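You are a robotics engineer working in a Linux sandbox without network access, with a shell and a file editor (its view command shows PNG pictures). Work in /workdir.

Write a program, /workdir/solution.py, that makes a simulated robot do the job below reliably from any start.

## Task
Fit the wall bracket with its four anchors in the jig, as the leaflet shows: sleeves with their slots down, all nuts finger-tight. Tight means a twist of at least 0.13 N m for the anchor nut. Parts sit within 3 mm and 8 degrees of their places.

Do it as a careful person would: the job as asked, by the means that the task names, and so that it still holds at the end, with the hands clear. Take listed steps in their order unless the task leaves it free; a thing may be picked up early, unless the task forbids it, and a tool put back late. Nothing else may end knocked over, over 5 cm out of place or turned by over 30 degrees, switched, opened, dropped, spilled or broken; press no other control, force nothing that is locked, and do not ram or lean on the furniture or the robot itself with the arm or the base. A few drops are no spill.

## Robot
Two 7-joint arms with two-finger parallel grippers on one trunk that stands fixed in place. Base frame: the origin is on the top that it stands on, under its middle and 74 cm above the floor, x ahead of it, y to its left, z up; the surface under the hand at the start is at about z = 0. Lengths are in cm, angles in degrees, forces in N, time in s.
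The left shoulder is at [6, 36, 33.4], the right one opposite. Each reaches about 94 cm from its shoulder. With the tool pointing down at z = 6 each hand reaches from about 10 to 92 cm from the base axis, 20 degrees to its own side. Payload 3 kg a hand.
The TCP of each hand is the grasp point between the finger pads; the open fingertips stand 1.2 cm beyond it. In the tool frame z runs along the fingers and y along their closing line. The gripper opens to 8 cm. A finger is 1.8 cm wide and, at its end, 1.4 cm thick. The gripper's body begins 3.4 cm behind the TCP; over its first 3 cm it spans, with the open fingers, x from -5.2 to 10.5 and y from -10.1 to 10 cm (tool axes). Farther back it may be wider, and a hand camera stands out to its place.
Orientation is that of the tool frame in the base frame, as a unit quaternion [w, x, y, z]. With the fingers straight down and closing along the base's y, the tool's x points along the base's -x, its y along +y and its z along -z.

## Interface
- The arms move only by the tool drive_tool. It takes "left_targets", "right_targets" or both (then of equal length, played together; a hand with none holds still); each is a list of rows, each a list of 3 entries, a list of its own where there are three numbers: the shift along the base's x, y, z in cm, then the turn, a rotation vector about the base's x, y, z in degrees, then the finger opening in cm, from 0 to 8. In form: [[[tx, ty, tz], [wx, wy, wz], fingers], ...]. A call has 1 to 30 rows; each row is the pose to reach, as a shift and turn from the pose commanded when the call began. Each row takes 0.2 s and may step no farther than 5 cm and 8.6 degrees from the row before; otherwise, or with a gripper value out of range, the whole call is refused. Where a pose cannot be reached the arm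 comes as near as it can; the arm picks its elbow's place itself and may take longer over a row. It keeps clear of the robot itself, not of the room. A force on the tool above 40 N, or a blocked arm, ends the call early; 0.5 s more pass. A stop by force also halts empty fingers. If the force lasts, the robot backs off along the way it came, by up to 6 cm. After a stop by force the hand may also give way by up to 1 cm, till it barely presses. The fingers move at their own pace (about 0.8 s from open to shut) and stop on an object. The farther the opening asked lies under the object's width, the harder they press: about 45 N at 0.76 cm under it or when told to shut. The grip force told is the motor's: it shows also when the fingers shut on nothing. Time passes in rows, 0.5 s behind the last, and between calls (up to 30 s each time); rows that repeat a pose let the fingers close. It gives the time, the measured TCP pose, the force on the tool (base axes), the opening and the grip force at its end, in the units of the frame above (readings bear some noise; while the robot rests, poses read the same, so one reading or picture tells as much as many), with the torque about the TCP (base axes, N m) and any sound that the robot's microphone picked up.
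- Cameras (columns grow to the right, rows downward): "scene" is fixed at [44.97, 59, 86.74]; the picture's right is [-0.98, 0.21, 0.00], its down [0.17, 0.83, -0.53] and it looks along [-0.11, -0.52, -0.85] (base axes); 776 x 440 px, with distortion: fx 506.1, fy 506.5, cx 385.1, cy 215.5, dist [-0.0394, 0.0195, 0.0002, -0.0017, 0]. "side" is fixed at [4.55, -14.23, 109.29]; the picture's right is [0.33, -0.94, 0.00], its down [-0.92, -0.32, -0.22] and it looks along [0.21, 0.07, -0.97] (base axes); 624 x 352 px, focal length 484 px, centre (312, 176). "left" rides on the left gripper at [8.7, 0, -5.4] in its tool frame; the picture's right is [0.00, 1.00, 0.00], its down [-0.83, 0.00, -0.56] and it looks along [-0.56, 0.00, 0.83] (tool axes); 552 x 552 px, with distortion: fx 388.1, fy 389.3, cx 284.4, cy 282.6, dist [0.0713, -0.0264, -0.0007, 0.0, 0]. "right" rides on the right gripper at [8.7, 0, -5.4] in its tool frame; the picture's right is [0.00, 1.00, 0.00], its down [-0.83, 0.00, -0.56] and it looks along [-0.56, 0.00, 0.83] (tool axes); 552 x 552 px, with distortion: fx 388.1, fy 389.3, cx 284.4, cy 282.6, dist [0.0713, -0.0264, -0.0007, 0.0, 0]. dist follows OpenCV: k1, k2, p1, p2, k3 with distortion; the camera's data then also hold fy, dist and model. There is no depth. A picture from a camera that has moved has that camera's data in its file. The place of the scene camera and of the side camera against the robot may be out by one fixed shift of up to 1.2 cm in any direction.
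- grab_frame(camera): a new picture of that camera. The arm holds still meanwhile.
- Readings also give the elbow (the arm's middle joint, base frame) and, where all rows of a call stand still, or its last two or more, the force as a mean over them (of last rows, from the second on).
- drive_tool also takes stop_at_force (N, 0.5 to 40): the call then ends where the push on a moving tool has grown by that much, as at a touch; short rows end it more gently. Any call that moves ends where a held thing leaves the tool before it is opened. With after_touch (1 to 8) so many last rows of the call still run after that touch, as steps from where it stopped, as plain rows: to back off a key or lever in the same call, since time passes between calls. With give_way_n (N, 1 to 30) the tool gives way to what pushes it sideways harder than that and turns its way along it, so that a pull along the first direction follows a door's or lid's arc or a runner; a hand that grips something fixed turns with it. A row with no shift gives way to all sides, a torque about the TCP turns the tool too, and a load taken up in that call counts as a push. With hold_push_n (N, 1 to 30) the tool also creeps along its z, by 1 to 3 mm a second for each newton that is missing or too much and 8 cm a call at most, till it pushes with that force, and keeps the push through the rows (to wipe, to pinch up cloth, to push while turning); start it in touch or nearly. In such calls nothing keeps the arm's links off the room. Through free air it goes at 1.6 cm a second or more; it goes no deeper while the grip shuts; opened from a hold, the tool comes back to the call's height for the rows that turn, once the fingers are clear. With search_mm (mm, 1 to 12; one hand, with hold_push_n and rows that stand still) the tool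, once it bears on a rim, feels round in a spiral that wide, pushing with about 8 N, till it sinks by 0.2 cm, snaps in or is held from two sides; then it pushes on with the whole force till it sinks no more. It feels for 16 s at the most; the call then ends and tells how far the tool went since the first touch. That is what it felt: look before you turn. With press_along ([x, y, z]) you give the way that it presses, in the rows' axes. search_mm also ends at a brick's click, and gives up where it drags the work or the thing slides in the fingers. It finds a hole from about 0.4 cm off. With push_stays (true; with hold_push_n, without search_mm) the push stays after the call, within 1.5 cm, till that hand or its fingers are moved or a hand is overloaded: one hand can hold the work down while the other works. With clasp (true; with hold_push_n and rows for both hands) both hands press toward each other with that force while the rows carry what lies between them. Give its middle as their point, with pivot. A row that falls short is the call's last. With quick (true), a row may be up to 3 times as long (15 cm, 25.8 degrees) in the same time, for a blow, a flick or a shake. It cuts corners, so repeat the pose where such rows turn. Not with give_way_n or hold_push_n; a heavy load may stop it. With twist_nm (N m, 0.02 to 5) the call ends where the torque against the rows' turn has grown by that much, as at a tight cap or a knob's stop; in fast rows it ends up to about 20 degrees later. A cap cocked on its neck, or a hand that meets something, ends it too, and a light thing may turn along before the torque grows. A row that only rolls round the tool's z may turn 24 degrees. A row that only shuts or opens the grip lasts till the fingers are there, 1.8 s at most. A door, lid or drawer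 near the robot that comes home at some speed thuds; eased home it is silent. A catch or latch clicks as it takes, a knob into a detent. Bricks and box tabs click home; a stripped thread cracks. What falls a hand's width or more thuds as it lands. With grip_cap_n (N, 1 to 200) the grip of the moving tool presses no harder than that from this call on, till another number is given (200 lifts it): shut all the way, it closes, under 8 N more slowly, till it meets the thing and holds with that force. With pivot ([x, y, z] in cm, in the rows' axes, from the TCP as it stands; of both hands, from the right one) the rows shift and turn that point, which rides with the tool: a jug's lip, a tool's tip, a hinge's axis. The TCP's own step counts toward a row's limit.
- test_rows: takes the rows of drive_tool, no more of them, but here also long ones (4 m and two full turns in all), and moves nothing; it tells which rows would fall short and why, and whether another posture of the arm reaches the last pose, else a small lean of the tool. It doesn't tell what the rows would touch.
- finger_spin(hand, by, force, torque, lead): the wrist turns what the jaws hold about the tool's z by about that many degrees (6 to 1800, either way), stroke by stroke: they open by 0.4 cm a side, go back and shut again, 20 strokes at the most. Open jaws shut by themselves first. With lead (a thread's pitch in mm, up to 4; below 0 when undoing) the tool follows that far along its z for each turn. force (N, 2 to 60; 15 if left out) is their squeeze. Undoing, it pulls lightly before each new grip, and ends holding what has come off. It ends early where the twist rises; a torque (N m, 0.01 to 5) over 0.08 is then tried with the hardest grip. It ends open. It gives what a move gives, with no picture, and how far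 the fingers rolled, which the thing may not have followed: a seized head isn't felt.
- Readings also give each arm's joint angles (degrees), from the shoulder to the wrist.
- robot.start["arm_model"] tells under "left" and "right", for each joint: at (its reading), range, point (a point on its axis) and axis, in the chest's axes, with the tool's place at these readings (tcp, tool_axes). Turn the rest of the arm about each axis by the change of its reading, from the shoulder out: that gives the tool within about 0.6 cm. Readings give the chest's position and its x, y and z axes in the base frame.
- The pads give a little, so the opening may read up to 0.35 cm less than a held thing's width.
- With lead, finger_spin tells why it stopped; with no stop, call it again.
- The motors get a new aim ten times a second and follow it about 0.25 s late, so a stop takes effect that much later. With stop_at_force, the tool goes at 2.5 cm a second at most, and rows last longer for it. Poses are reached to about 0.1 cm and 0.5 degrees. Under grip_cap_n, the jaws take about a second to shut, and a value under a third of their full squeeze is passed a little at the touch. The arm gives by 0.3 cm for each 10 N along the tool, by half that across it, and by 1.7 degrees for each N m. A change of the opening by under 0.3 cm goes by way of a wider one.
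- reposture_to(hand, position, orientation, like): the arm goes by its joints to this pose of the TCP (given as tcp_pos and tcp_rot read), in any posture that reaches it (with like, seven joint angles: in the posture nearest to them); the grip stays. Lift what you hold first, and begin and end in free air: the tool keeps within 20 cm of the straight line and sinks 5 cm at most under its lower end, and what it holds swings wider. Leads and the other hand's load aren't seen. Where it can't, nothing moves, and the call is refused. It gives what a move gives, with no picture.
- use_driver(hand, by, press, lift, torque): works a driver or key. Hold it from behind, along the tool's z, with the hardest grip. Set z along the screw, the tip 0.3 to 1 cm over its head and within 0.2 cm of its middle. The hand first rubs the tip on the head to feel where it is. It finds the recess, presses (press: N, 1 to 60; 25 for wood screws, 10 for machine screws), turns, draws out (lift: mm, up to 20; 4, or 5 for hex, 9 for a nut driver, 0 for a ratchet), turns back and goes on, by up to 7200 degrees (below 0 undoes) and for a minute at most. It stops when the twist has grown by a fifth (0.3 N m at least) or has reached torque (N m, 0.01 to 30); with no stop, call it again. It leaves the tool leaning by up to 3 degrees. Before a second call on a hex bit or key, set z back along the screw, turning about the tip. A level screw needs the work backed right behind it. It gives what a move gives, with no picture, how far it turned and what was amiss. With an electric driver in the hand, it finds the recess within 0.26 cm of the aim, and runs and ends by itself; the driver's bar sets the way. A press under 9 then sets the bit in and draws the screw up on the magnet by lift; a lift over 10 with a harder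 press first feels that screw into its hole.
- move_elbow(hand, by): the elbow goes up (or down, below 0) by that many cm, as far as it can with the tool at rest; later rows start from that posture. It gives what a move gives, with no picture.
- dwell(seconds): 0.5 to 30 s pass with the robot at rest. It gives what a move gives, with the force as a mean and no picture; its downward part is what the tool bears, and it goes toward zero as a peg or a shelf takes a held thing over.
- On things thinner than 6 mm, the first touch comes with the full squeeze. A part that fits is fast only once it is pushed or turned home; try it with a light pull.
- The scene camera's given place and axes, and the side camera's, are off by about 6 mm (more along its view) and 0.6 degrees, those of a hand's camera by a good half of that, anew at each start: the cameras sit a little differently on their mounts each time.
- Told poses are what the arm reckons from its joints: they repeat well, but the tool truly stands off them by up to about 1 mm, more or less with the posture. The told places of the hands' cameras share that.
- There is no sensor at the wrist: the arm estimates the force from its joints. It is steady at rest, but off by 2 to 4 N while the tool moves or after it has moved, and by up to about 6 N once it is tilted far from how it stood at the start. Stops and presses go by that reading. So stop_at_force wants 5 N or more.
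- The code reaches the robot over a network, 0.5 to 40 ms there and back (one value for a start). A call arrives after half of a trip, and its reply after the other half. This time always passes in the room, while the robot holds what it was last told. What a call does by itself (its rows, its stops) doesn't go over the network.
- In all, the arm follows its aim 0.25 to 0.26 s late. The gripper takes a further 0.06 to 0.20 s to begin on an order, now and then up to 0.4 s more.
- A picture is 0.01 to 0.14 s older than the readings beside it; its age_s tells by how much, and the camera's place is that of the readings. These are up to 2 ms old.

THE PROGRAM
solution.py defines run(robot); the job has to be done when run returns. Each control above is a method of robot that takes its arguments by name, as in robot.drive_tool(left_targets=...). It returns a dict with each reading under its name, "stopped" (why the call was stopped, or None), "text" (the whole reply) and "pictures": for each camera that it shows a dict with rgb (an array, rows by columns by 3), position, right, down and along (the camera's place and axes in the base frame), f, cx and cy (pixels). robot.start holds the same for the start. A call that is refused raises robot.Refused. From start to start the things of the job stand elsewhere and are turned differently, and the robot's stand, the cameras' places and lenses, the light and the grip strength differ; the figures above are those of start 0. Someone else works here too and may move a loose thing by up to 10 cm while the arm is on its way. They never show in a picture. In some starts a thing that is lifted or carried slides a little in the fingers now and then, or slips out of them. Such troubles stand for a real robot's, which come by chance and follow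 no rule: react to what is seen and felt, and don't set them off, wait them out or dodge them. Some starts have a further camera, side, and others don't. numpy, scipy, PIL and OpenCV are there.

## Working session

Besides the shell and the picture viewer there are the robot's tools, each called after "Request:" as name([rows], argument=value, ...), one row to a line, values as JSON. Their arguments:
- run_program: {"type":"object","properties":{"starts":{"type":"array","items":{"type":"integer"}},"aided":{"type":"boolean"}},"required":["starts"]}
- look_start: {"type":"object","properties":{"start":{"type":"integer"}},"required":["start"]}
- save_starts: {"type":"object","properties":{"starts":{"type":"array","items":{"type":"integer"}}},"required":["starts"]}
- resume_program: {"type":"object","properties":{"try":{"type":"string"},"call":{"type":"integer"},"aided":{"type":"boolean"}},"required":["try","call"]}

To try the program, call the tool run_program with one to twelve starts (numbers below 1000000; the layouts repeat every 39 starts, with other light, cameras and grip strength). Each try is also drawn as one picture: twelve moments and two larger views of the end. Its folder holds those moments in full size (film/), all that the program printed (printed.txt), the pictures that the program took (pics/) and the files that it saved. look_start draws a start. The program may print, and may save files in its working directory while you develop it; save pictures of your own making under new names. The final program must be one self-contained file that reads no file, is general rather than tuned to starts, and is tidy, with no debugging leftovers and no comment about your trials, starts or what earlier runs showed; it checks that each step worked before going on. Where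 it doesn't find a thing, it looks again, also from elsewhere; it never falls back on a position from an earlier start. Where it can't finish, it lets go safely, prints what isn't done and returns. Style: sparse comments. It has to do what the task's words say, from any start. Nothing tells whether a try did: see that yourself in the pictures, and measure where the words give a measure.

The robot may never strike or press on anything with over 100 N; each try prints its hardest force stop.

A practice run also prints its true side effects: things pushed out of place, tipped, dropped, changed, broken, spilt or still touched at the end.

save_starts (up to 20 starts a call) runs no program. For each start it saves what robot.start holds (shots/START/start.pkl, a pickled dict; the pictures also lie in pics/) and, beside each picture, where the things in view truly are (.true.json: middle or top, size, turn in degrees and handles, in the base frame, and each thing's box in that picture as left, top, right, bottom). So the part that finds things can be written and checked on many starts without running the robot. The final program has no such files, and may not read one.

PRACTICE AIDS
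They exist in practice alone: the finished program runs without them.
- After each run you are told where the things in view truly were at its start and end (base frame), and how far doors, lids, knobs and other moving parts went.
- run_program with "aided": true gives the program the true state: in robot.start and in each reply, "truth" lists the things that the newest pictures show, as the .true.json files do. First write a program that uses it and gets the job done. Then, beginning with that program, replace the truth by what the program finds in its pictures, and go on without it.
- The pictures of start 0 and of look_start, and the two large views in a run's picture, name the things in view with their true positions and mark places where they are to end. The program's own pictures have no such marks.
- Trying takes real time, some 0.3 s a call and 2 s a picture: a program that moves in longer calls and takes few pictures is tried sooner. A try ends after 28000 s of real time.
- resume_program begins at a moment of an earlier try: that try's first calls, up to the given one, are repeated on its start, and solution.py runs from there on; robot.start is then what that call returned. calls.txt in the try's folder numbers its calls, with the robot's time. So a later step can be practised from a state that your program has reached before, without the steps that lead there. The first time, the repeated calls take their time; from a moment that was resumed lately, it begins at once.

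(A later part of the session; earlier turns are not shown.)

Request:
run_program(starts=[548,553,557,562,567,571,576,581], aided=true)

```text
start 548: the program ran to its end; ended at 1312 s after 870 calls; force stops 0; side effects: none; picture: runs/026_start548/film.png
truly, at the start (base frame, cm): wall bracket middle [39.9, -21.5, 2.3], turned -94.0 degrees; anchor bolt middle [18.1, 22.7, 5.9], turned -96.0 degrees; slotted sleeve middle [28.9, 10.5, 3.0], turned -85.0 degrees; anchor washer middle [30.1, -21.3, 2.1], turned -92.0 degrees; anchor bolt middle [17.2, 17.7, 5.9], turned -79.0 degrees; slotted sleeve middle [22.7, 38.3, 3.0], turned 61.0 degrees; anchor washer middle [29.9, -26.3, 2.1], turned -92.0 degrees; anchor bolt middle [16.4, 12.8, 5.9], turned -112.0 degrees; slotted sleeve middle [32.5, -5.8, 4.2], turned -48.0 degrees; anchor washer middle [29.7, -31.3, 2.1], turned -92.0 degrees; anchor bolt middle [15.5, 7.9, 5.9], turned -67.0 degrees; slotted sleeve middle [37.6, 9.0, 3.0], turned -51.0 degrees; anchor washer middle [29.5, -36.3, 2.1], turned -92.0 degrees; anchor nut middle [19.5, -14.1, 0.5], turned -160.0 degrees; anchor nut middle [31.6, 5.0, 1.7], turned -3.0 degrees; anchor nut middle [33.2, 0.5, 1.7], turned 168.0 degrees
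truly, at the end (base frame, cm): wall bracket middle [38.6, -27.5, 2.3], turned -118.0 degrees; anchor bolt middle [28.8, 3.3, 5.9], turned -150.0 degrees; slotted sleeve middle [35.2, -7.2, 5.8], turned -25.0 degrees; anchor washer middle [29.7, -21.6, 2.1], turned -94.0 degrees; anchor bolt middle [35.2, -7.2, 5.9], turned -90.0 degrees; slotted sleeve middle [28.9, 3.3, 5.8], turned 120.0 degrees; anchor washer middle [29.4, -26.5, 2.1], turned -94.0 degrees; anchor bolt middle [35.2, 3.1, 5.9], turned -150.0 degrees; slotted sleeve middle [35.3, 3.1, 5.8], turned -51.0 degrees; anchor washer middle [29.1, -31.5, 2.1], turned -94.0 degrees; anchor bolt middle [28.8, -7.2, 5.9], turned 29.0 degrees; slotted sleeve middle [37.5, 11.2, 1.5], turned 3.0 degrees; anchor washer middle [29.4, -36.5, 1.9], turned -94.0 degrees; anchor nut middle [19.5, -14.1, 0.5], turned -160.0 degrees; anchor nut middle [36.0, 43.9, 0.5], turned 78.0 degrees; anchor nut middle [51.9, 44.0, 0.5], turned -90.0 degrees
Trying again: a sleeve is no longer where it was
Trying again: no hand can get at a sleeve
Trying again: no hand can get at a sleeve
Trying again: a sleeve is no longer where it was
Trying again: a sleeve is no longer where it was
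END 'stuck' 7

start 553: the program ran to its end; ended at 1678 s after 1064 calls; force stops 0; side effects: wb bolt0 is still touched; picture: runs/026_start553/film.png
truly, at the start (base frame, cm): wall bracket middle [43.2, -28.9, 2.3], turned -177.0 degrees; anchor bolt middle [22.0, 37.0, 5.9], turned -80.0 degrees; slotted sleeve middle [37.7, 30.9, 3.0], turned -151.0 degrees; anchor washer middle [24.8, -13.6, 2.1], turned -69.0 degrees; anchor bolt middle [22.5, 32.0, 5.9], turned -63.0 degrees; slotted sleeve middle [14.0, 23.9, 3.0], turned 27.0 degrees; anchor washer middle [26.6, -18.2, 2.1], turned -69.0 degrees; anchor bolt middle [23.0, 27.0, 5.9], turned -96.0 degrees; slotted sleeve middle [25.9, 16.0, 3.0], turned 116.0 degrees; anchor washer middle [28.4, -22.9, 2.1], turned -69.0 degrees; anchor bolt middle [23.5, 22.1, 5.9], turned -51.0 degrees; slotted sleeve middle [39.5, 15.2, 3.0], turned 177.0 degrees; anchor washer middle [30.2, -27.6, 2.1], turned -69.0 degrees; anchor nut middle [27.8, 1.8, 1.7], turned 26.0 degrees; anchor nut middle [15.9, 4.3, 0.5], turned -113.0 degrees; anchor nut middle [4.4, -14.1, 0.5], turned -8.0 degrees
truly, at the end (base frame, cm): wall bracket middle [43.2, -28.9, 2.3], turned -177.0 degrees; anchor bolt middle [23.8, 8.0, 17.6], turned -84.0 degrees; slotted sleeve middle [37.7, 30.9, 3.0], turned -151.0 degrees; anchor washer middle [24.8, -13.6, 2.1], turned -69.0 degrees; anchor bolt middle [36.9, -43.6, 0.8], turned -90.0 degrees; slotted sleeve middle [43.0, -3.0, 3.0], turned -50.0 degrees; anchor washer middle [26.6, -18.2, 2.1], turned -69.0 degrees; anchor bolt middle [30.2, -2.2, 5.9], turned -149.0 degrees; slotted sleeve middle [39.0, -11.0, 3.0], turned 44.0 degrees; anchor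 washer middle [28.4, -22.9, 2.1], turned -69.0 degrees; anchor bolt middle [30.2, 8.2, 5.9], turned 87.0 degrees; slotted sleeve middle [39.5, 15.2, 3.0], turned 177.0 degrees; anchor washer middle [30.2, -27.6, 2.1], turned -69.0 degrees; anchor nut middle [41.8, 3.0, 0.5], turned -67.0 degrees; anchor nut middle [15.9, 4.3, 0.5], turned -113.0 degrees; anchor nut middle [4.4, -14.1, 0.5], turned -8.0 degrees
Trying again: a nut slipped out of the fingers
Trying again: the fingers met something on the way to a bolt
Trying again: a bolt is no longer where it was
Trying again: a bolt is no longer where it was
Trying again: a bolt slipped out of the fingers
Trying again: a bolt slipped out of the fingers
Trying again: a bolt is no longer where it was
Trying again: a bolt cannot be brought to its place as it is held
Trying again: a bolt is no longer where it was
Trying again: a bolt cannot be brought to its place as it is held
END 'stuck' 2

start 557: the program ran to its end; ended at 1462 s after 1015 calls; force stops 0; side effects: none; picture: runs/026_start557/film.png
truly, at the start (base frame, cm): wall bracket middle [42.7, -8.4, 2.3], turned -176.0 degrees; anchor bolt middle [20.9, 49.2, 5.9], turned -80.0 degrees; slotted sleeve middle [15.0, 25.8, 3.0], turned -68.0 degrees; anchor washer middle [29.0, -1.3, 2.1], turned -82.0 degrees; anchor bolt middle [21.5, 44.2, 5.9], turned -63.0 degrees; slotted sleeve middle [33.5, 21.3, 4.2], turned -133.0 degrees; anchor washer middle [29.6, -6.2, 2.1], turned -82.0 degrees; anchor bolt middle [22.0, 39.2, 5.9], turned -96.0 degrees; slotted sleeve middle [48.9, 33.1, 3.0], turned -70.0 degrees; anchor washer middle [30.3, -11.2, 2.1], turned -82.0 degrees; anchor bolt middle [22.6, 34.3, 5.9], turned -51.0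 degrees; slotted sleeve middle [22.0, 17.5, 3.0], turned -147.0 degrees; anchor washer middle [31.0, -16.1, 2.1], turned -82.0 degrees; anchor nut middle [21.7, 11.9, 0.5], turned -58.0 degrees; anchor nut middle [47.3, 26.6, 0.5], turned -88.0 degrees; anchor nut middle [38.1, -18.9, 0.5], turned -28.0 degrees
truly, at the end (base frame, cm): wall bracket middle [32.1, 18.0, 11.1], turned -90.0 degrees; anchor bolt middle [28.8, 12.8, 5.9], turned 147.0 degrees; slotted sleeve middle [28.9, 23.2, 5.8], turned -9.0 degrees; anchor washer middle [35.2, 23.2, 9.3], turned -103.0 degrees; anchor bolt middle [28.8, 23.2, 5.9], turned 151.0 degrees; slotted sleeve middle [35.2, 23.2, 5.8], turned -162.0 degrees; anchor washer middle [35.3, 12.8, 9.3], turned -103.0 degrees; anchor bolt middle [35.2, 12.8, 5.9], turned -97.0 degrees; slotted sleeve middle [35.2, 12.8, 5.8], turned -135.0 degrees; anchor washer middle [28.9, 23.2, 9.3], turned -41.0 degrees; anchor bolt middle [35.2, 23.2, 5.9], turned -37.0 degrees; slotted sleeve middle [28.8, 12.7, 5.8], turned -52.0 degrees; anchor washer middle [28.8, 12.8, 9.3], turned -63.0 degrees; anchor nut middle [21.7, 11.9, 0.5], turned -58.0 degrees; anchor nut middle [35.2, 12.8, 10.0], turned 175.0 degrees; anchor nut middle [35.2, 23.2, 10.0], turned 128.0 degrees
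END 'enough' 15

start 562: the program ran to its end; ended at 1508 s after 1039 calls; force stops 0; side effects: none; picture: runs/026_start562/film.png
truly, at the start (base frame, cm): wall bracket middle [40.8, 2.9, 2.3], turned -3.0 degrees; anchor bolt middle [19.3, 47.7, 5.9], turned -69.0 degrees; slotted sleeve middle [42.1, 42.4, 3.0], turned -82.0 degrees; anchor washer middle [16.5, 6.0, 2.1], turned -78.0 degrees; anchor bolt middle [20.8, 42.9, 5.9], turned -52.0 degrees; slotted sleeve middle [23.3, 23.6, 3.0], turned -163.0 degrees; anchor washer middle [17.5, 1.1, 2.1], turned -78.0 degrees; anchor bolt middle [22.3, 38.2, 5.9], turned -85.0 degrees; slotted sleeve middle [23.7, 16.8, 3.0], turned 154.0 degrees; anchor washer middle [18.5, -3.8, 2.1], turned -78.0 degrees; anchor bolt middle [23.8, 33.4, 5.9], turned -40.0 degrees; slotted sleeve middle [19.9, 22.9, 3.0], turned 26.0 degrees; anchor washer middle [19.5, -8.7, 2.1], turned -78.0 degrees; anchor nut middle [17.4, 13.8, 0.5], turned -102.0 degrees; anchor nut middle [28.7, -19.0, 0.5], turned 93.0 degrees; anchor nut middle [31.9, 20.9, 1.7], turned 121.0 degrees
truly, at the end (base frame, cm): wall bracket middle [32.0, 18.0, 11.1], turned 89.0 degrees; anchor bolt middle [28.8, 12.8, 5.9], turned 152.0 degrees; slotted sleeve middle [35.2, 12.8, 5.8], turned -121.0 degrees; anchor washer middle [28.9, 23.2, 9.3], turned -60.0 degrees; anchor bolt middle [28.8, 23.2, 5.9], turned 89.0 degrees; slotted sleeve middle [28.8, 12.9, 5.8], turned 175.0 degrees; anchor washer middle [28.8, 12.8, 9.3], turned -81.0 degrees; anchor bolt middle [35.2, 12.8, 5.9], turned -96.0 degrees; slotted sleeve middle [28.9, 23.2, 5.8], turned 131.0 degrees; anchor washer middle [35.2, 12.8, 9.3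], turned -55.0 degrees; anchor bolt middle [35.2, 23.2, 5.9], turned -97.0 degrees; slotted sleeve middle [35.2, 23.2, 5.8], turned 20.0 degrees; anchor washer middle [35.2, 23.2, 9.3], turned -80.0 degrees; anchor nut middle [42.4, 4.8, 1.0], turned 71.0 degrees; anchor nut middle [28.7, -19.0, 0.5], turned 93.0 degrees; anchor nut middle [35.2, 12.8, 10.0], turned -132.0 degrees
Trying again: a bracket is not in its place
Trying again: a nut is no longer where it was
END 'enough' 15

start 567: the program ran to its end; ended at 1801 s after 1307 calls; force stops 0; side effects: none; picture: runs/026_start567/film.png
truly, at the start (base frame, cm): wall bracket middle [41.7, -33.8, 2.3], turned 117.0 degrees; anchor bolt middle [19.7, 25.3, 5.9], turned -115.0 degrees; slotted sleeve middle [27.5, 5.7, 4.2], turned -56.0 degrees; anchor washer middle [22.9, -16.1, 2.1], turned -74.0 degrees; anchor bolt middle [17.3, 20.9, 5.9], turned -98.0 degrees; slotted sleeve middle [30.9, -5.3, 4.2], turned 114.0 degrees; anchor washer middle [24.3, -20.9, 2.1], turned -74.0 degrees; anchor bolt middle [14.8, 16.6, 5.9], turned -131.0 degrees; slotted sleeve middle [41.3, 15.2, 3.0], turned 26.0 degrees; anchor washer middle [25.7, -25.7, 2.1], turned -74.0 degrees; anchor bolt middle [12.4, 12.2, 5.9], turned -86.0 degrees; slotted sleeve middle [46.5, 9.0, 3.0], turned 87.0 degrees; anchor washer middle [27.1, -30.5, 2.1], turned -74.0 degrees; anchor nut middle [47.8, -2.9, 0.5], turned -138.0 degrees; anchor nut middle [16.9, 0.8, 0.5], turned -171.0 degrees; anchor nut middle [34.4, -1.0, 1.7], turned -121.0 degrees
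truly, at the end (base frame, cm): wall bracket middle [31.9, -2.0, 11.1], turned 90.0 degrees; anchor bolt middle [28.8, -7.3, 5.9], turned -90.0 degrees; slotted sleeve middle [28.8, -7.3, 5.8], turned -54.0 degrees; anchor washer middle [25.4, -14.3, 0.9], turned -63.0 degrees; anchor bolt middle [35.2, 3.2, 5.9], turned -150.0 degrees; slotted sleeve middle [28.8, 3.2, 5.8], turned 100.0 degrees; anchor washer middle [35.3, -7.2, 9.3], turned -76.0 degrees; anchor bolt middle [28.8, 3.2, 5.9], turned -90.0 degrees; slotted sleeve middle [35.3, -7.2, 5.8], turned -74.0 degrees; anchor washer middle [28.8, 3.2, 9.3], turned -18.0 degrees; anchor bolt middle [35.2, -7.2, 5.9], turned -90.0 degrees; slotted sleeve middle [35.1, 3.2, 5.8], turned 87.0 degrees; anchor washer middle [35.3, 3.2, 9.3], turned -94.0 degrees; anchor nut middle [47.8, -2.9, 0.5], turned -138.0 degrees; anchor nut middle [16.9, 0.8, 0.5], turned -171.0 degrees; anchor nut middle [50.0, -26.1, 0.5], turned -120.0 degrees
Trying again: a sleeve slipped out of the fingers
Trying again: a bolt slipped out of the fingers
Trying again: a bolt slipped out of the fingers
Trying again: a bolt cannot be brought to its place as it is held
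Trying again: a sleeve slipped out of the fingers
Trying again: a washer slipped out of the fingers
Trying again: a washer is no longer where it was
Trying again: a washer was not found
Trying again: no hand can get at a washer
Trying again: a washer was not found
Trying again: a washer was not found
Trying again: a washer was not found
END 'stuck' 12

start 571: the program ran to its end; ended at 1618 s after 1093 calls; force stops 0; side effects: none; picture: runs/026_start571/film.png
truly, at the start (base frame, cm): wall bracket middle [43.2, -7.3, 2.3], turned -88.0 degrees; anchor bolt middle [28.6, 45.7, 5.9], turned -90.0 degrees; slotted sleeve middle [20.8, 39.7, 3.0], turned -4.0 degrees; anchor washer middle [17.1, 7.8, 2.1], turned -88.0 degrees; anchor bolt middle [28.2, 40.8, 5.9], turned -73.0 degrees; slotted sleeve middle [42.9, 10.8, 3.0], turned -19.0 degrees; anchor washer middle [17.3, 2.8, 2.1], turned -88.0 degrees; anchor bolt middle [27.8, 35.8, 5.9], turned -106.0 degrees; slotted sleeve middle [21.3, 17.0, 3.0], turned -22.0 degrees; anchor washer middle [17.5, -2.2, 2.1], turned -88.0 degrees; anchor bolt middle [27.5, 30.8, 5.9], turned -61.0 degrees; slotted sleeve middle [35.4, 51.3, 3.0], turned -23.0 degrees; anchor washer middle [17.7, -7.2, 2.1], turned -88.0 degrees; anchor nut middle [41.4, 26.5, 0.5], turned -156.0 degrees; anchor nut middle [44.6, 6.3, 0.5], turned 86.0 degrees; anchor nut middle [27.7, -12.2, 0.5], turned 152.0 degrees
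truly, at the end (base frame, cm): wall bracket middle [32.1, 13.0, 11.1], turned -90.0 degrees; anchor bolt middle [28.8, 18.2, 5.9], turned -150.0 degrees; slotted sleeve middle [28.9, 7.8, 5.8], turned -2.0 degrees; anchor washer middle [28.9, 7.7, 9.3], turned -107.0 degrees; anchor bolt middle [35.2, 7.8, 5.9], turned -37.0 degrees; slotted sleeve middle [35.2, 7.8, 5.8], turned 75.0 degrees; anchor washer middle [35.2, 7.8, 9.3], turned -85.0 degrees; anchor bolt middle [35.2, 18.2, 5.9], turned -157.0 degrees; slotted sleeve middle [35.2, 18.2, 5.8], turned -67.0 degrees; anchor washer middle [28.8, 18.1, 9.3], turned -108.0 degrees; anchor bolt middle [28.8, 7.8, 5.9], turned 30.0 degrees; slotted sleeve middle [28.8, 18.1, 5.8], turned -63.0 degrees; anchor washer middle [35.2, 18.2, 9.3], turned -66.0 degrees; anchor nut middle [35.2, 7.8, 10.0], turned 65.0 degrees; anchor nut middle [44.6, 6.3, 0.5], turned 86.0 degrees; anchor nut middle [35.2, 18.2, 10.0], turned -52.0 degrees
Trying again: a washer is no longer where it was
Trying again: a washer is no longer where it was
END 'enough' 15

start 576: the program ran to its end; ended at 1670 s after 1167 calls; force stops 0; side effects: none; picture: runs/026_start576/film.png
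truly, at the start (base frame, cm): wall bracket middle [42.3, -25.7, 2.3], turned 4.0 degrees; anchor bolt middle [15.3, 14.3, 5.9], turned -92.0 degrees; slotted sleeve middle [34.5, 1.2, 3.0], turned -161.0 degrees; anchor washer middle [23.4, -31.9, 2.1], turned -84.0 degrees; anchor bolt middle [14.7, 9.3, 5.9], turned -75.0 degrees; slotted sleeve middle [30.1, -14.2, 4.2], turned -114.0 degrees; anchor washer middle [23.9, -36.9, 2.1], turned -84.0 degrees; anchor bolt middle [14.2, 4.3, 5.9], turned -108.0 degrees; slotted sleeve middle [30.9, 7.6, 3.0], turned -105.0 degrees; anchor washer middle [24.4, -41.9, 2.1], turned -84.0 degrees; anchor bolt middle [13.7, -0.6, 5.9], turned -63.0 degrees; slotted sleeve middle [46.8, 6.9, 3.0], turned 33.0 degrees; anchor washer middle [24.9, -46.8, 2.1], turned -84.0 degrees; anchor nut middle [44.6, -42.0, 0.5], turned 91.0 degrees; anchor nut middle [16.2, -25.2, 0.5], turned 120.0 degrees; anchor nut middle [40.2, -39.6, 0.5], turned 31.0 degrees
truly, at the end (base frame, cm): wall bracket middle [32.0, -12.0, 11.1], turned 89.0 degrees; anchor bolt middle [35.2, -17.2, 5.9], turned -157.0 degrees; slotted sleeve middle [35.3, -17.2, 5.8], turned 155.0 degrees; anchor washer middle [35.2, -6.8, 9.3], turned -88.0 degrees; anchor bolt middle [28.8, -17.2, 5.9], turned 30.0 degrees; slotted sleeve middle [28.9, -17.2, 5.8], turned -171.0 degrees; anchor washer middle [28.9, -17.2, 9.3], turned -120.0 degrees; anchor bolt middle [28.8, -6.8, 5.9], turned -150.0 degrees; slotted sleeve middle [35.3, -6.8, 5.8], turned -130.0 degrees; anchor washer middle [28.9, -6.9, 9.3], turned 15.0 degrees; anchor bolt middle [35.2, -6.8, 5.9], turned -37.0 degrees; slotted sleeve middle [28.8, -6.8, 5.8], turned 125.0 degrees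; anchor washer middle [35.2, -17.2, 9.3], turned -144.0 degrees; anchor nut middle [35.2, -6.8, 10.0], turned -135.0 degrees; anchor nut middle [35.2, -17.2, 10.0], turned -131.0 degrees; anchor nut middle [46.4, 0.2, 0.5], turned -59.0 degrees
Trying again: a bolt slipped out of the fingers
Trying again: the fingers did not get hold of a washer
END 'enough' 15

start 581: the program ran to its end; ended at 1445 s after 975 calls; force stops 0; side effects: none; picture: runs/026_start581/film.png
truly, at the start (base frame, cm): wall bracket middle [47.1, -11.7, 2.3], turned 49.0 degrees; anchor bolt middle [25.4, 50.8, 5.9], turned -92.0 degrees; slotted sleeve middle [16.5, 48.0, 3.0], turned -126.0 degrees; anchor washer middle [29.5, -2.7, 2.1], turned -89.0 degrees; anchor bolt middle [24.9, 45.8, 5.9], turned -75.0 degrees; slotted sleeve middle [24.6, 18.0, 3.0], turned 113.0 degrees; anchor washer middle [29.6, -7.7, 2.1], turned -89.0 degrees; anchor bolt middle [24.4, 40.8, 5.9], turned -108.0 degrees; slotted sleeve middle [32.1, 9.6, 4.2], turned -131.0 degrees; anchor washer middle [29.7, -12.7, 2.1], turned -89.0 degrees; anchor bolt middle [23.8, 35.9, 5.9], turned -63.0 degrees; slotted sleeve middle [42.5, 39.5, 3.0], turned -137.0 degrees; anchor washer middle [29.8, -17.7, 2.1], turned -89.0 degrees; anchor nut middle [21.1, 13.4, 0.5], turned 162.0 degrees; anchor nut middle [37.8, 1.7, 0.5], turned -110.0 degrees; anchor nut middle [8.7, -10.8, 0.5], turned 91.0 degrees
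truly, at the end (base frame, cm): wall bracket middle [32.0, 18.1, 11.1], turned 89.0 degrees; anchor bolt middle [28.8, 12.9, 5.9], turned -150.0 degrees; slotted sleeve middle [28.8, 12.9, 5.8], turned 72.0 degrees; anchor washer middle [35.2, 23.2, 9.3], turned -71.0 degrees; anchor bolt middle [28.8, 23.3, 5.9], turned -30.0 degrees; slotted sleeve middle [28.7, 23.2, 5.8], turned 113.0 degrees; anchor washer middle [35.2, 12.8, 9.3], turned -68.0 degrees; anchor bolt middle [35.2, 12.8, 5.9], turned -97.0 degrees; slotted sleeve middle [35.2, 23.2, 5.8], turned -54.0 degrees; anchor washer middle [28.9, 23.3, 9.3], turned -10.0 degrees; anchor bolt middle [35.2, 23.2, 5.9], turned -97.0 degrees; slotted sleeve middle [35.2, 12.8, 5.8], turned 179.0 degrees; anchor washer middle [28.8, 12.9, 9.3], turned -109.0 degrees; anchor nut middle [21.1, 13.4, 0.5], turned 162.0 degrees; anchor nut middle [35.2, 23.2, 10.0], turned -171.0 degrees; anchor nut middle [8.7, -10.8, 0.5], turned 91.0 degrees
Trying again: the fingers did not get hold of a bolt
Trying again: a sleeve is no longer where it was
END 'enough' 15
```

```bash
cd /workdir/runs; grep -n "^DROP\|^LANDED\|^PRINT\|relocated\|style\|^SCATTER\|^set aside\|^pick\|  seen\|TRUTH" 026_start548/log.txt | tail -60 | cut -c1-260
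```

```text
854:    TRUTH sleeve [37.6, 9.0, 3.0] y-51 t0
856:  seen <sleeve [37.68  9.05  2.95] y-1 t0 s0.59> [ 0.02 -0.04  0.03]
862:DROP sleeve 2 lift <sleeve [37.61  9.04 14.6 ] y0 t0 s0.00>
865:PRINT Trying again: let go
868:    TRUTH sleeve [35.2, -7.2, 5.8] y-25 t0 bolt [35.2, -7.2, 5.9] y-90 t0
871:    TRUTH bolt [35.2, 3.1, 5.9] y-150 t0 sleeve [35.3, 3.1, 5.8] y-51 t0
874:    TRUTH bolt [28.8, -7.2, 5.9] y29 t0
919:  style cost 1.00 pitch 20.00 width 1.57 slack 1.40 shift 0.00 lift 0.00 back 0.00 down 0.00 skew 0.00 roll 0.00 pinch 0.00 way [ 0.  0. 12.]
920:pick right <sleeve [22.74 38.41  2.92] y-0 t0 s0.62> yaw -36 pitch 20 cost 1.33 [69.95 44.6   5.29 77.07 19.   53.15 98.74]
924:    TRUTH sleeve [22.7, 38.3, 3.0] y61 t0
926:  seen <sleeve [22.78 38.25  2.93] y-0 t0 s0.62> [ 0.04 -0.16  0.01]
928:    TRUTH sleeve [22.7, 38.3, 3.0] y61 t0
930:  seen <sleeve [22.77 38.27  2.94] y-1 t0 s0.56> [ 0.03 -0.14  0.02]
938:    TRUTH bolt [28.8, 3.3, 5.9] y-150 t0 sleeve [31.8, 3.4, 16.0] y101 t0 bolt [35.2, 3.1, 5.9] y-150 t0 sleeve [35.3, 3.1, 5.8] y-51 t0
953:    TRUTH bolt [28.8, 3.3, 5.9] y-150 t0 sleeve [28.9, 3.3, 5.8] y120 t0
958:  style cost 1.00 pitch 20.00 width 1.57 slack 1.40 shift 0.00 lift 0.00 back 0.00 down 0.00 skew 0.00 roll 0.00 pinch 0.00 way [ 0.  0. 12.]
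959:pick right <sleeve [37.66  9.04  2.97] y-0 t0 s0.60> yaw 12 pitch 20 cost 1.61 [ 52.2   19.8   -1.13 113.28  14.38  63.46  30.76]
962:    TRUTH sleeve [37.5, 9.0, 3.0] y-51 t0
964:  seen <sleeve [37.63  8.99  2.98] y-0 t0 s0.65> [-0.03 -0.04  0.01]
966:    TRUTH sleeve [37.5, 9.0, 3.0] y-51 t0
968:  seen <sleeve [37.61  9.01  3.01] y-0 t0 s0.60> [-0.05 -0.02  0.04]
977:DROP sleeve 3 travel <sleeve [36.41  6.75 15.91] y0 t0 s0.00>
980:PRINT Trying again: let go
983:    TRUTH bolt [35.2, 3.1, 5.9] y-150 t0 sleeve [35.3, 3.1, 5.8] y-51 t0
986:    TRUTH bolt [28.8, 3.3, 5.9] y-150 t0 sleeve [28.9, 3.3, 5.8] y120 t0
989:    TRUTH sleeve [35.2, -7.2, 5.8] y-25 t0 bolt [35.2, -7.2, 5.9] y-90 t0
1033:LANDED sleeve [37.5, 11.2, 1.5] y 3.0 t 75 found <sleeve [35.24  3.16  5.83] y-0 t0 s0.00> off 9.41
1035:  style cost 0.00 pitch 0.00 width 1.57 slack 1.40 shift 0.00 lift 0.00 back 0.00 down 0.00 skew 0.00 roll 0.00 pinch 0.00 way [ 0.  0. 12.]
1036:pick left <sleeve [61.66 29.99  3.  ] y-0 t0 s0.43> yaw 24 pitch 0 cost 1.33 [  6.16  13.84  -0.   124.65   0.01  41.52  30.16]
1041:  seen <sleeve [61.66 30.01  3.  ] y-0 t0 s0.01> [-0.    0.01  0.  ]
1042:PRINT Trying again: a sleeve is no longer where it was
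1045:    TRUTH sleeve [35.2, -7.2, 5.8] y-25 t0 bolt [35.2, -7.2, 5.9] y-90 t0
1048:    TRUTH bolt [35.2, 3.1, 5.9] y-150 t0 sleeve [35.3, 3.1, 5.8] y-51 t0
1051:    TRUTH bolt [28.8, -7.2, 5.9] y29 t0
1106:  relocated <sleeve [37.55 11.21  1.44] y89 t76 s0.66> <sleeve [37.53 11.18  1.49] y88 t77 s0.64>
1108:LANDED sleeve [37.5, 11.2, 1.5] y 3.0 t 75 found <sleeve [37.53 11.18  1.49] y88 t77 s0.64> off 0.04
1110:PRINT Trying again: no hand can get at a sleeve
1113:    TRUTH bolt [35.2, 3.1, 5.9] y-150 t0 sleeve [35.3, 3.1, 5.8] y-51 t0
1116:    TRUTH bolt [28.8, 3.3, 5.9] y-150 t0 sleeve [28.9, 3.3, 5.8] y120 t0
1119:    TRUTH sleeve [35.2, -7.2, 5.8] y-25 t0 bolt [35.2, -7.2, 5.9] y-90 t0
1172:  relocated <sleeve [37.54 11.2   1.38] y89 t76 s0.66> <sleeve [37.54 11.2   1.41] y89 t76 s0.66>
1174:LANDED sleeve [37.5, 11.2, 1.5] y 3.0 t 75 found <sleeve [37.54 11.2   1.41] y89 t76 s0.66> off 0.10
1176:PRINT Trying again: no hand can get at a sleeve
1179:    TRUTH sleeve [35.2, -7.2, 5.8] y-25 t0 bolt [35.2, -7.2, 5.9] y-90 t0
1182:    TRUTH bolt [35.2, 3.1, 5.9] y-150 t0 sleeve [35.3, 3.1, 5.8] y-51 t0
1185:    TRUTH bolt [28.8, -7.2, 5.9] y29 t0
1229:LANDED sleeve [37.5, 11.2, 1.5] y 3.0 t 75 found <sleeve [35.29  3.14  5.83] y-0 t0 s0.00> off 9.41
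1231:  style cost 1.20 pitch -20.00 width 1.57 slack 1.40 shift 0.00 lift 0.00 back 0.00 down 0.00 skew 0.00 roll 0.00 pinch 0.00 way [ 0.  0. 12.]
1232:pick left <sleeve [57.73 26.02  3.  ] y0 t0 s0.44> yaw -84 pitch -20 cost 1.88 [   2.4     8.62    5.03  133.51   31.76   37.5  -102.03]
1239:  seen <sleeve [57.43 25.81  3.  ] y0 t0 s0.07> [-0.3  -0.21  0.  ]
1240:PRINT Trying again: a sleeve is no longer where it was
1243:    TRUTH sleeve [35.2, -7.2, 5.8] y-25 t0 bolt [35.2, -7.2, 5.9] y-90 t0
1246:    TRUTH bolt [35.2, 3.1, 5.9] y-150 t0 sleeve [35.3, 3.1, 5.8] y-51 t0
1249:    TRUTH bolt [28.8, -7.2, 5.9] y29 t0
1293:LANDED sleeve [37.5, 11.2, 1.5] y 3.0 t 75 found <sleeve [35.3   3.08  5.83] y-0 t0 s0.00> off 9.47
1295:  style cost 1.20 pitch -20.00 width 1.57 slack 1.40 shift 0.00 lift 0.00 back 0.00 down 0.00 skew 0.00 roll 0.00 pinch 0.00 way [ 0.  0. 12.]
1296:pick left <sleeve [61.61 29.97  3.  ] y0 t0 s0.42> yaw -36 pitch -20 cost 3.45 [ -4.26  10.32  10.9  135.99  26.06  18.13 -53.54]
1303:  seen <sleeve [61.45 30.02  3.  ] y0 t0 s0.03> [-0.16  0.05 -0.  ]
1304:PRINT Trying again: a sleeve is no longer where it was
1305:PRINT END 'stuck' 7
```

```bash
cd /workdir/runs; grep -n "^DROP\|^LANDED\|^PRINT\|relocated\|style\|^SCATTER\|^set aside\|^pick\|  seen\|TRUTH\|in fingers" 026_start553/log.txt | tail -62 | cut -c1-240
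```

```text
1273:LANDED bolt [24.1, 16.5, 2.7] y 93.0 t 66 found <bolt [22.42 12.12  2.  ] y124 t108 s0.61> off 4.74
1274:LANDED bolt [22.4, 12.2, 2.0] y -88.0 t 109 found <bolt [22.42 12.12  2.  ] y124 t108 s0.61> off 0.09
1276:  style cost 4.00 pitch 0.00 width 1.12 slack 1.40 shift 0.00 lift 0.00 back 0.00 down 0.00 skew 0.00 roll 0.00 pinch 0.00 way [ 0.  0. 12.]
1277:pick right <bolt [22.42 12.12  2.  ] y124 t108 s0.61> yaw -236 pitch 0 cost 7.21 [ 74.12  14.02   0.   131.62  -0.    34.37 -50.26]
1284:    TRUTH bolt [24.1, 16.5, 2.7] y93 t66 bolt [22.4, 12.2, 2.0] y-88 t109
1286:  seen <bolt [22.38 12.19  2.04] y124 t109 s0.55> [-0.05  0.07  0.03]
1288:    TRUTH bolt [24.1, 16.5, 2.7] y93 t66 bolt [22.4, 12.2, 2.0] y-88 t109
1290:  seen <bolt [22.36 12.2   1.94] y124 t109 s0.47> [-0.06  0.08 -0.06]
1295:    TRUTH bolt [24.2, 16.5, 2.7] y92 t67 bolt [22.4, 12.2, 15.0] y-89 t109
1297:  in fingers bolt [ 0.16  0.03 -0.08  0.13  1.08  1.68] 0.45 grid [ 0.21  0.06 -0.14  0.    1.5   0.  ] 0.39
1298:set aside bolt [ 37.   -39.41   1.53] pitch -20
1308:  style cost 0.70 pitch 42.00 width 1.12 slack 1.40 shift 0.00 lift 0.00 back 0.00 down 0.00 skew 0.00 roll 0.00 pinch 0.00 way [ 0.  0. 12.]
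1309:pick right <bolt [ 36.96 -43.03   0.8 ] y90 t92 s0.00> yaw -270 pitch 42 cost 1.22 [-10.42 -11.26  22.08 164.93 -52.73  48.95 -35.26]
1314:    TRUTH bolt [36.8, -42.9, 0.8] y-90 t92
1316:  seen <bolt [ 36.8  -42.9    0.84] y89 t92 s0.56> [-0.16  0.12  0.04]
1318:    TRUTH bolt [36.8, -42.9, 0.8] y-90 t92
1320:  seen <bolt [ 36.8  -42.92   0.79] y90 t92 s0.54> [-0.16  0.1  -0.01]
1328:    TRUTH bolt [23.8, 8.2, 17.6] y-90 t0
1330:  in fingers bolt [ 0.06  0.05 -0.14  0.25 -0.27  0.24] 0.31 grid [-0.03  0.06 -0.1   0.    1.5   0.  ] 0.31
1331:  in fingers bolt [-0.86 -0.   -0.17  0.04 66.15 -0.86] 0.44 grid [-0.81  0.   -0.2   0.   66.    0.  ] 0.34
1333:PRINT Trying again: a bolt cannot be brought to its place as it is held
1335:    TRUTH bolt [23.8, 8.2, 17.6] y-90 t0
1337:  in fingers bolt [-0.02 -0.01 -0.01 -0.11  0.35 -5.6 ] 0.41 grid [ -0.14   0.06   0.07   0.     0.   -20.  ] 0.44
1338:set aside bolt [ 36.95 -41.     1.54] pitch -24
1347:    TRUTH bolt [30.2, 8.2, 5.9] y87 t0
1352:    TRUTH bolt [30.2, -2.2, 5.9] y-149 t0
1411:  relocated <bolt [ 36.94 -43.53   0.82] y90 t92 s0.63> <bolt [ 36.91 -43.55   0.81] y90 t92 s0.61>
1413:LANDED bolt [24.2, 16.5, 2.7] y 92.0 t 67 found <bolt [24.21 17.25  4.7 ] y0 t0 s0.40> off 2.13
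1414:LANDED bolt [23.8, 8.2, 17.6] y -90.0 t 0 found <bolt [30.16  8.21  5.92] y30 t0 s0.00> off 13.30
1415:LANDED bolt [36.9, -43.6, 0.8] y -90.0 t 92 found <bolt [ 36.91 -43.55   0.81] y90 t92 s0.61> off 0.05
1417:  style cost 0.00 pitch 0.00 width 1.12 slack 1.40 shift 0.00 lift 0.00 back 0.00 down 0.00 skew 0.00 roll 0.00 pinch 0.00 way [ 0.  0. 12.]
1418:pick right <bolt [24.21 17.25  4.7 ] y0 t0 s0.40> yaw -24 pitch 0 cost 0.24 [ 71.11  10.87   0.   122.98   0.    46.15  95.12]
1422:    TRUTH bolt [24.2, 16.5, 2.7] y92 t67
1424:  seen <bolt [23.94 17.09  4.7 ] y-0 t0 s0.10> [-0.27 -0.15 -0.  ]
1425:PRINT Trying again: a bolt is no longer where it was
1428:    TRUTH bolt [30.2, 8.2, 5.9] y87 t0
1433:    TRUTH bolt [30.2, -2.2, 5.9] y-149 t0
1491:  relocated <bolt [ 36.94 -43.52   0.86] y90 t92 s0.65> <bolt [ 36.91 -43.54   0.89] y90 t93 s0.64>
1499:  relocated <bolt [24.23 16.52  2.63] y93 t67 s0.58> <bolt [24.19 16.53  2.51] y96 t73 s0.54>
1501:LANDED bolt [24.2, 16.5, 2.7] y 92.0 t 67 found <bolt [24.19 16.53  2.51] y96 t73 s0.54> off 0.19
1502:LANDED bolt [36.9, -43.6, 0.8] y -90.0 t 92 found <bolt [ 36.91 -43.54   0.89] y90 t93 s0.64> off 0.11
1504:  style cost 5.80 pitch 0.00 width 1.12 slack 1.40 shift 0.00 lift 0.00 back 0.00 down 3.00 skew 0.00 roll 0.00 pinch 0.00 way [ 0.  0. 12.]
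1505:pick right <bolt [24.19 16.53  2.51] y96 t73 s0.54> yaw -264 pitch 0 cost 6.12 [ 71.15  16.5    0.   124.88   0.    38.63 -24.53]
1509:    TRUTH bolt [24.2, 16.5, 2.7] y92 t67
1511:  seen <bolt [24.15 16.36  2.54] y93 t73 s0.50> [-0.04 -0.17  0.03]
1513:    TRUTH bolt [24.2, 16.5, 2.7] y92 t67
1515:  seen <bolt [24.15 16.38  2.47] y92 t71 s0.45> [-0.04 -0.15 -0.04]
1520:    TRUTH bolt [24.2, 16.5, 15.6] y93 t66
1522:  in fingers bolt [-0.02  0.01 -0.19 -0.01 -4.45  3.79] 0.19 grid [-0.1   0.    0.03  0.   -3.    0.  ] 0.4
1523:  in fingers bolt [ 0.05  0.01 -0.36 -0.04 -3.89 11.45] 0.2 grid [-0.08  0.   -0.03  0.   -2.   10.  ] 0.41
1524:set aside bolt [ 47.55 -42.66   1.54] pitch 17
1534:  style cost 0.70 pitch 42.00 width 1.12 slack 1.40 shift 0.00 lift 0.00 back 0.00 down 0.00 skew 0.00 roll 0.00 pinch 0.00 way [ 0.  0. 12.]
1535:pick right <bolt [ 46.95 -43.01   0.8 ] y30 t92 s0.00> yaw 30 pitch 42 cost 0.78 [ -3.77  20.58   5.16 120.04 -20.55  78.89 -16.8 ]
1540:    TRUTH bolt [47.2, -42.9, 0.8] y-150 t92
1542:  seen <bolt [ 47.14 -42.93   0.83] y29 t92 s0.55> [0.18 0.07 0.03]
1544:    TRUTH bolt [47.2, -42.9, 0.8] y-150 t92
1546:  seen <bolt [ 47.12 -42.93   0.79] y29 t92 s0.56> [ 0.17  0.07 -0.01]
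1554:    TRUTH bolt [23.8, 8.0, 17.6] y-84 t3
1556:  in fingers bolt [ 0.03  0.04 -0.11  0.18 -2.14  6.08] 0.3 grid [-0.06  0.06 -0.05  0.    0.   10.  ] 0.31
1557:  in fingers bolt [-0.47  0.01 -0.43  0.01 65.98  9.68] 0.42 grid [-0.48  0.   -0.43  0.   66.   10.  ] 0.34
1559:PRINT Trying again: a bolt cannot be brought to its place as it is held
1560:PRINT END 'stuck' 2
```

```bash
cd /workdir/dev; cat lib.py | head -80; cat t_if2.py; cat st.py d1.py
```

```text
import pickle,glob,sys,time,json
sys.path.insert(0,'/workdir/dev')
from sheet import sheet
import os
for _f in ('p1','p2','p3','p4','p5','p6'):
    if os.path.exists(f'/workdir/dev/{_f}.py'): exec(compile(open(f'/workdir/dev/{_f}.py').read(),_f+'.py','exec'))
np.set_printoptions(precision=2,suppress=True,linewidth=200)
def load(f): return pickle.load(open(f,'rb'))
def mkview(f,M):
    p=load(f); h='left' if '_left' in f else 'right'
    v=View(p,p['tcp'][0],p['gap'],M[h]); v.truth=p.get('truth'); v.hand=h; v.file=f; return v
def survey_views(run,pat='*survey.pkl'):
    M={h:Mount() for h in HANDS}; V=[mkview(f,M) for f in sorted(glob.glob(f'{run}/snap_{pat}'))]
    for h in HANDS: balance([v for v in V if v.hand==h])
    return V,M
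def u8(a): return np.clip(np.nan_to_num(a),0,255).astype(np.uint8)
def alltruth(V):
    out=[]
    for v in V:
        for t in v.truth or []:
            if not any(o['name']==t['name'] and norm(np.subtract(o['centre'],t['centre']))<.3 for o in out): out.append(t)
    return out
RUNS=[f'../runs/009_start{s}' for s in (81,82,88,92,97,98,110,111,114,115)]
def calibrated(run,pat='*survey.pkl'):
    V,M=survey_views(run,pat); jig,off=load('/workdir/dev/cal009.pkl')[run]
    for h in HANDS: M[h].offset=off[h]
    for v in V: v.update()
    return V,jig
def overlay(v,part,model=None,half=None,zoom=6):
    model=model or EDGES[part.kind]; e=model((v.pos-part.pos)@part.rot); px=v.project(e[:,:3]@part.rot.T+part.pos)
    c=((px.max(0)+px.min(0))/2); half=half or int((px.max(0)-px.min(0)).max()/2+8); zoom=400/(2*half)
    A=np.array([[zoom,0,200-zoom*c[0]],[0,zoom,200-zoom*c[1]]]); im=cv2.warpAffine(u8(v.image()*1.2),A,(400,400),flags=cv2.INTER_CUBIC)
    for p in px@A[:,:2].T+A[:,2]: cv2.circle(im,(int(round(p[0]*4)),int(round(p[1]*4))),5,(255,0,255),-1,cv2.LINE_AA,2)
    return im
NAME={'anchor nut':'nut','anchor washer':'washer','slotted sleeve':'sleeve','anchor bolt':'bolt','wall bracket':'bracket'}
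BASES=[(np.array([6.44,36]),8.0),(np.array([6.44,-36]),8.0),(np.array([.6,0]),6.0)]
VERBOSE=True
def note(*a):
    if VERBOSE: print(*a)
def remarks(r): return ''
def checkpoint(*a): pass
Part.__repr__ = lambda s: '<%s %s y%.0f t%.0f s%.2f>' % (s.kind, s.middle, s.yaw, s.tilt, s.score)
_src=open('/workdir/dev/tail.py').read(); exec(_src[_src.index('def restore'):_src.index('def checkpoint')])
def runview(run,i,state=-1):
    r=load(f'/workdir/runs/{run}/record.pkl'); p=r['pics'][i]; st=r['states'][state][1]
    fs=sorted([f for f in glob.glob(f'/workdir/runs/{run}/pics/*.png') if not os.path.basename(f).startswith('000_')],key=lambda f:int(os.path.basename(f).split('_')[0]))
    M=Mount(); a=st['arms'][HANDS.index(p['hand'])]; M.offset,M.gain=a['offset'],a['gain']
    v=View(dict(p['pic'],rgb=cv2.imread(fs[i])[...,::-1].copy()),p['tcp'],p['gap'],M); v.rec=p; v.file=fs[i]; v.state=st
    return v
def tiles(ims,n=4,f='/workdir/dev/v.png'):
    ims=list(ims)
    while len(ims)%n: ims.append(ims[0]*0)
    cv2.imwrite(f,np.vstack([np.hstack(ims[i:i+n]) for i in range(0,len(ims),n)])[...,::-1])
def views_of(run,pred,state=-1):
    d='/workdir/runs/'+run; r=load(d+'/record.pkl'); st=r['states'][state][1]
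    fs=sorted([f for f in glob.glob(f'{d}/pics/*.png') if not os.path.basename(f).startswith('000_')],key=lambda f:int(os.path.basename(f).split('_')[0]))
    M={}
    for h,a in zip(HANDS,st['arms']): M[h]=Mount(); M[h].offset,M[h].gain=a['offset'].copy(),a['gain']
    return st,[(p,View(dict(p['pic'],rgb=cv2.imread(f)[...,::-1].copy()),p['tcp'],p['gap'],M[p['hand']])) for p,f in zip(r['pics'],fs) if pred(p)]
def runs(n): return [d.split('/')[-1] for d in sorted(glob.glob(f'/workdir/runs/{n}*'))]
def plain_views(run, lo=0, hi=99999, M=None, gap=2.5):
    M=M or {h:Mount() for h in HANDS}; out=[]
    for f in sorted(glob.glob(f'/workdir/runs/{run}/pics/*.png'),key=lambda f:int(os.path.basename(f).split('_')[0])):
        n,h=os.path.basename(f)[:-4].split('_'); n=int(n)
        if h in HANDS and lo<=n<=hi and n>0:
            p=json.load(open(f[:-4]+'.json')); p['rgb']=cv2.imread(f)[...,::-1].copy()
            rot=Rotation.from_matrix(np.array([p['right'],p['down'],p['along']]).T@CAMERA_AXES.T).as_matrix()
            v=View(p,np.array(p['position'])-rot@CAMERA_AT,gap,M[h]); v.n=n; v.hand=h; out.append(v)
    return out
def crop(v,p,half=8,size=400):
    c=v.project(np.array(p,float)); k=size/(2*half*v.focal[0]/norm(v.pos-p))
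    im=cv2.warpAffine(u8(v.image()*1.2),np.array([[k,0,size/2-k*c[0]],[0,k,size/2-k*c[1]]]),(size,size),flags=cv2.INTER_CUBIC)
    cv2.putText(im,str(getattr(v,'n','')),(5,18),0,.6,(255,255,0),2); return im
def plain_surveys(run):
    """the surveys of a run of the final build: jig, list of view lists"""
    V=plain_views(run,gap=8.0); jig=find_jig(V[0])[0]; J=[]
    for v in V: v.high=abs(v.pos[2]-40)<.25
    first=next(v.n for v in V[1:] if v.high)
    for h in HANDS:
        W=[v for v in V[1:] if v.hand==h and v.n<first]; jig=calibrate(W,jig)[0]; J.append(jig)
from lib import *
import lib
lib.VERBOSE=True
ims=[]
for run,call in [a.split(':') for a in sys.argv[1:]]:
    st,V=views_of('024_start'+run,lambda p:p['call']==int(call))
    p,v=V[0]; h=Part(*p['held']); im=u8(v.image()*1.2).copy()
    w=h.carried(v.tcp,v.rot)
    t=[t for t in p['truth'] or [] if t['name'].split()[-1]==h.kind and norm(t['centre']-w.middle)<4][0]
    print(t, 'in tool', (t['centre']-v.tcp)@v.rot, 'held', h.middle, 'gap', p['gap'], 'up in tool', v.rot[2])
    for g,c in ((h,(255,0,255)),(in_fingers(v,h,True),(255,255,0))):
        w=g.carried(v.tcp,v.rot); print(g,g.axis)
        e=EDGES[h.kind]((v.pos-w.pos)@w.rot); px=v.project(e[:,:3]@w.rot.T+w.pos)
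        for q in px: cv2.circle(im,(int(q[0]),int(q[1])),1,c,-1)
    cv2.putText(im,f'{run} {call}',(5,18),0,.6,(255,255,0),2); ims.append(im)
tiles(ims[:6],3)
from mock import *
import re
lib.note=lambda *a:None
exec(re.search(r'def restore.*?(?=def checkpoint)',open('tail.py').read(),re.S).group(0))
def state(run,k):
    d=load(f'../runs/{run}/record.pkl')['states'][k][1]; m=Mock(); m.start.update(d['readings']); m.r.update({k:v for k,v in d['readings'].items() if k.startswith(HANDS)}); job=m.job=Job(m); restore(job,d); return job
def plan(job,marks=(),f='v.png',s=8):
    im=np.full((75*s,130*s,3),255,np.uint8); P=lambda p:(int((65+job.site.jig[1]-p[1])*s),int((70-p[0])*s))
    for p in job.site.cloud(): cv2.circle(im,P(p),1,(int(max(0,200-p[2]*30)),)*3,-1)
    for a in job.arms: cv2.circle(im,P(a.base),8*s,(0,0,255),1)
    for i,p in enumerate(marks): cv2.putText(im,str(i),P(p),0,.6,(255,0,0),2)
    cv2.imwrite(f,im)
from st import *
def show(job,part,limit=LAST_RESORT):
    P=job.planner; t=time.time(); g=P.best_grip([part],limit=limit); print(part,g and (g.arm.hand,' '.join('%s %.1f'%kv for kv in g.style._asdict().items() if kv[0]!='yaws' and kv[1])),'%.1fs'%(time.time()-t))
    if g:
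        t=time.time(); f=P.deposit(g.arm,g.held,g.p,part); print('   deposit',f and at_rest(g.held.carried(*f[:2])),'%.1fs'%(time.time()-t))
if __name__=='__main__':
    job=state('025_start543',25); show(job,[p for p in job.site.loose if p.kind=='bolt'][0])
    job=state('025_start514',40); show(job,job.site.loose[2]); show(job,job.site.loose[2],np.inf)
    R=load('../runs/025_start533/record.pkl')['states']; job=state('025_start533',len(R)-2); b=[p for p in job.site.loose if p.kind=='bolt'][0]; show(job,b,np.inf)
    R=load('../runs/025_start514/record.pkl')['states']
    for k in range(len(R)):
        job=state('025_start514',k); w=[p for p in job.site.loose if p.kind=='washer' and 20<p.tilt<30]
        if w and len(job.site.vacant('washer'))==1: show(job,w[0]); show(job,w[0],np.inf); break
```

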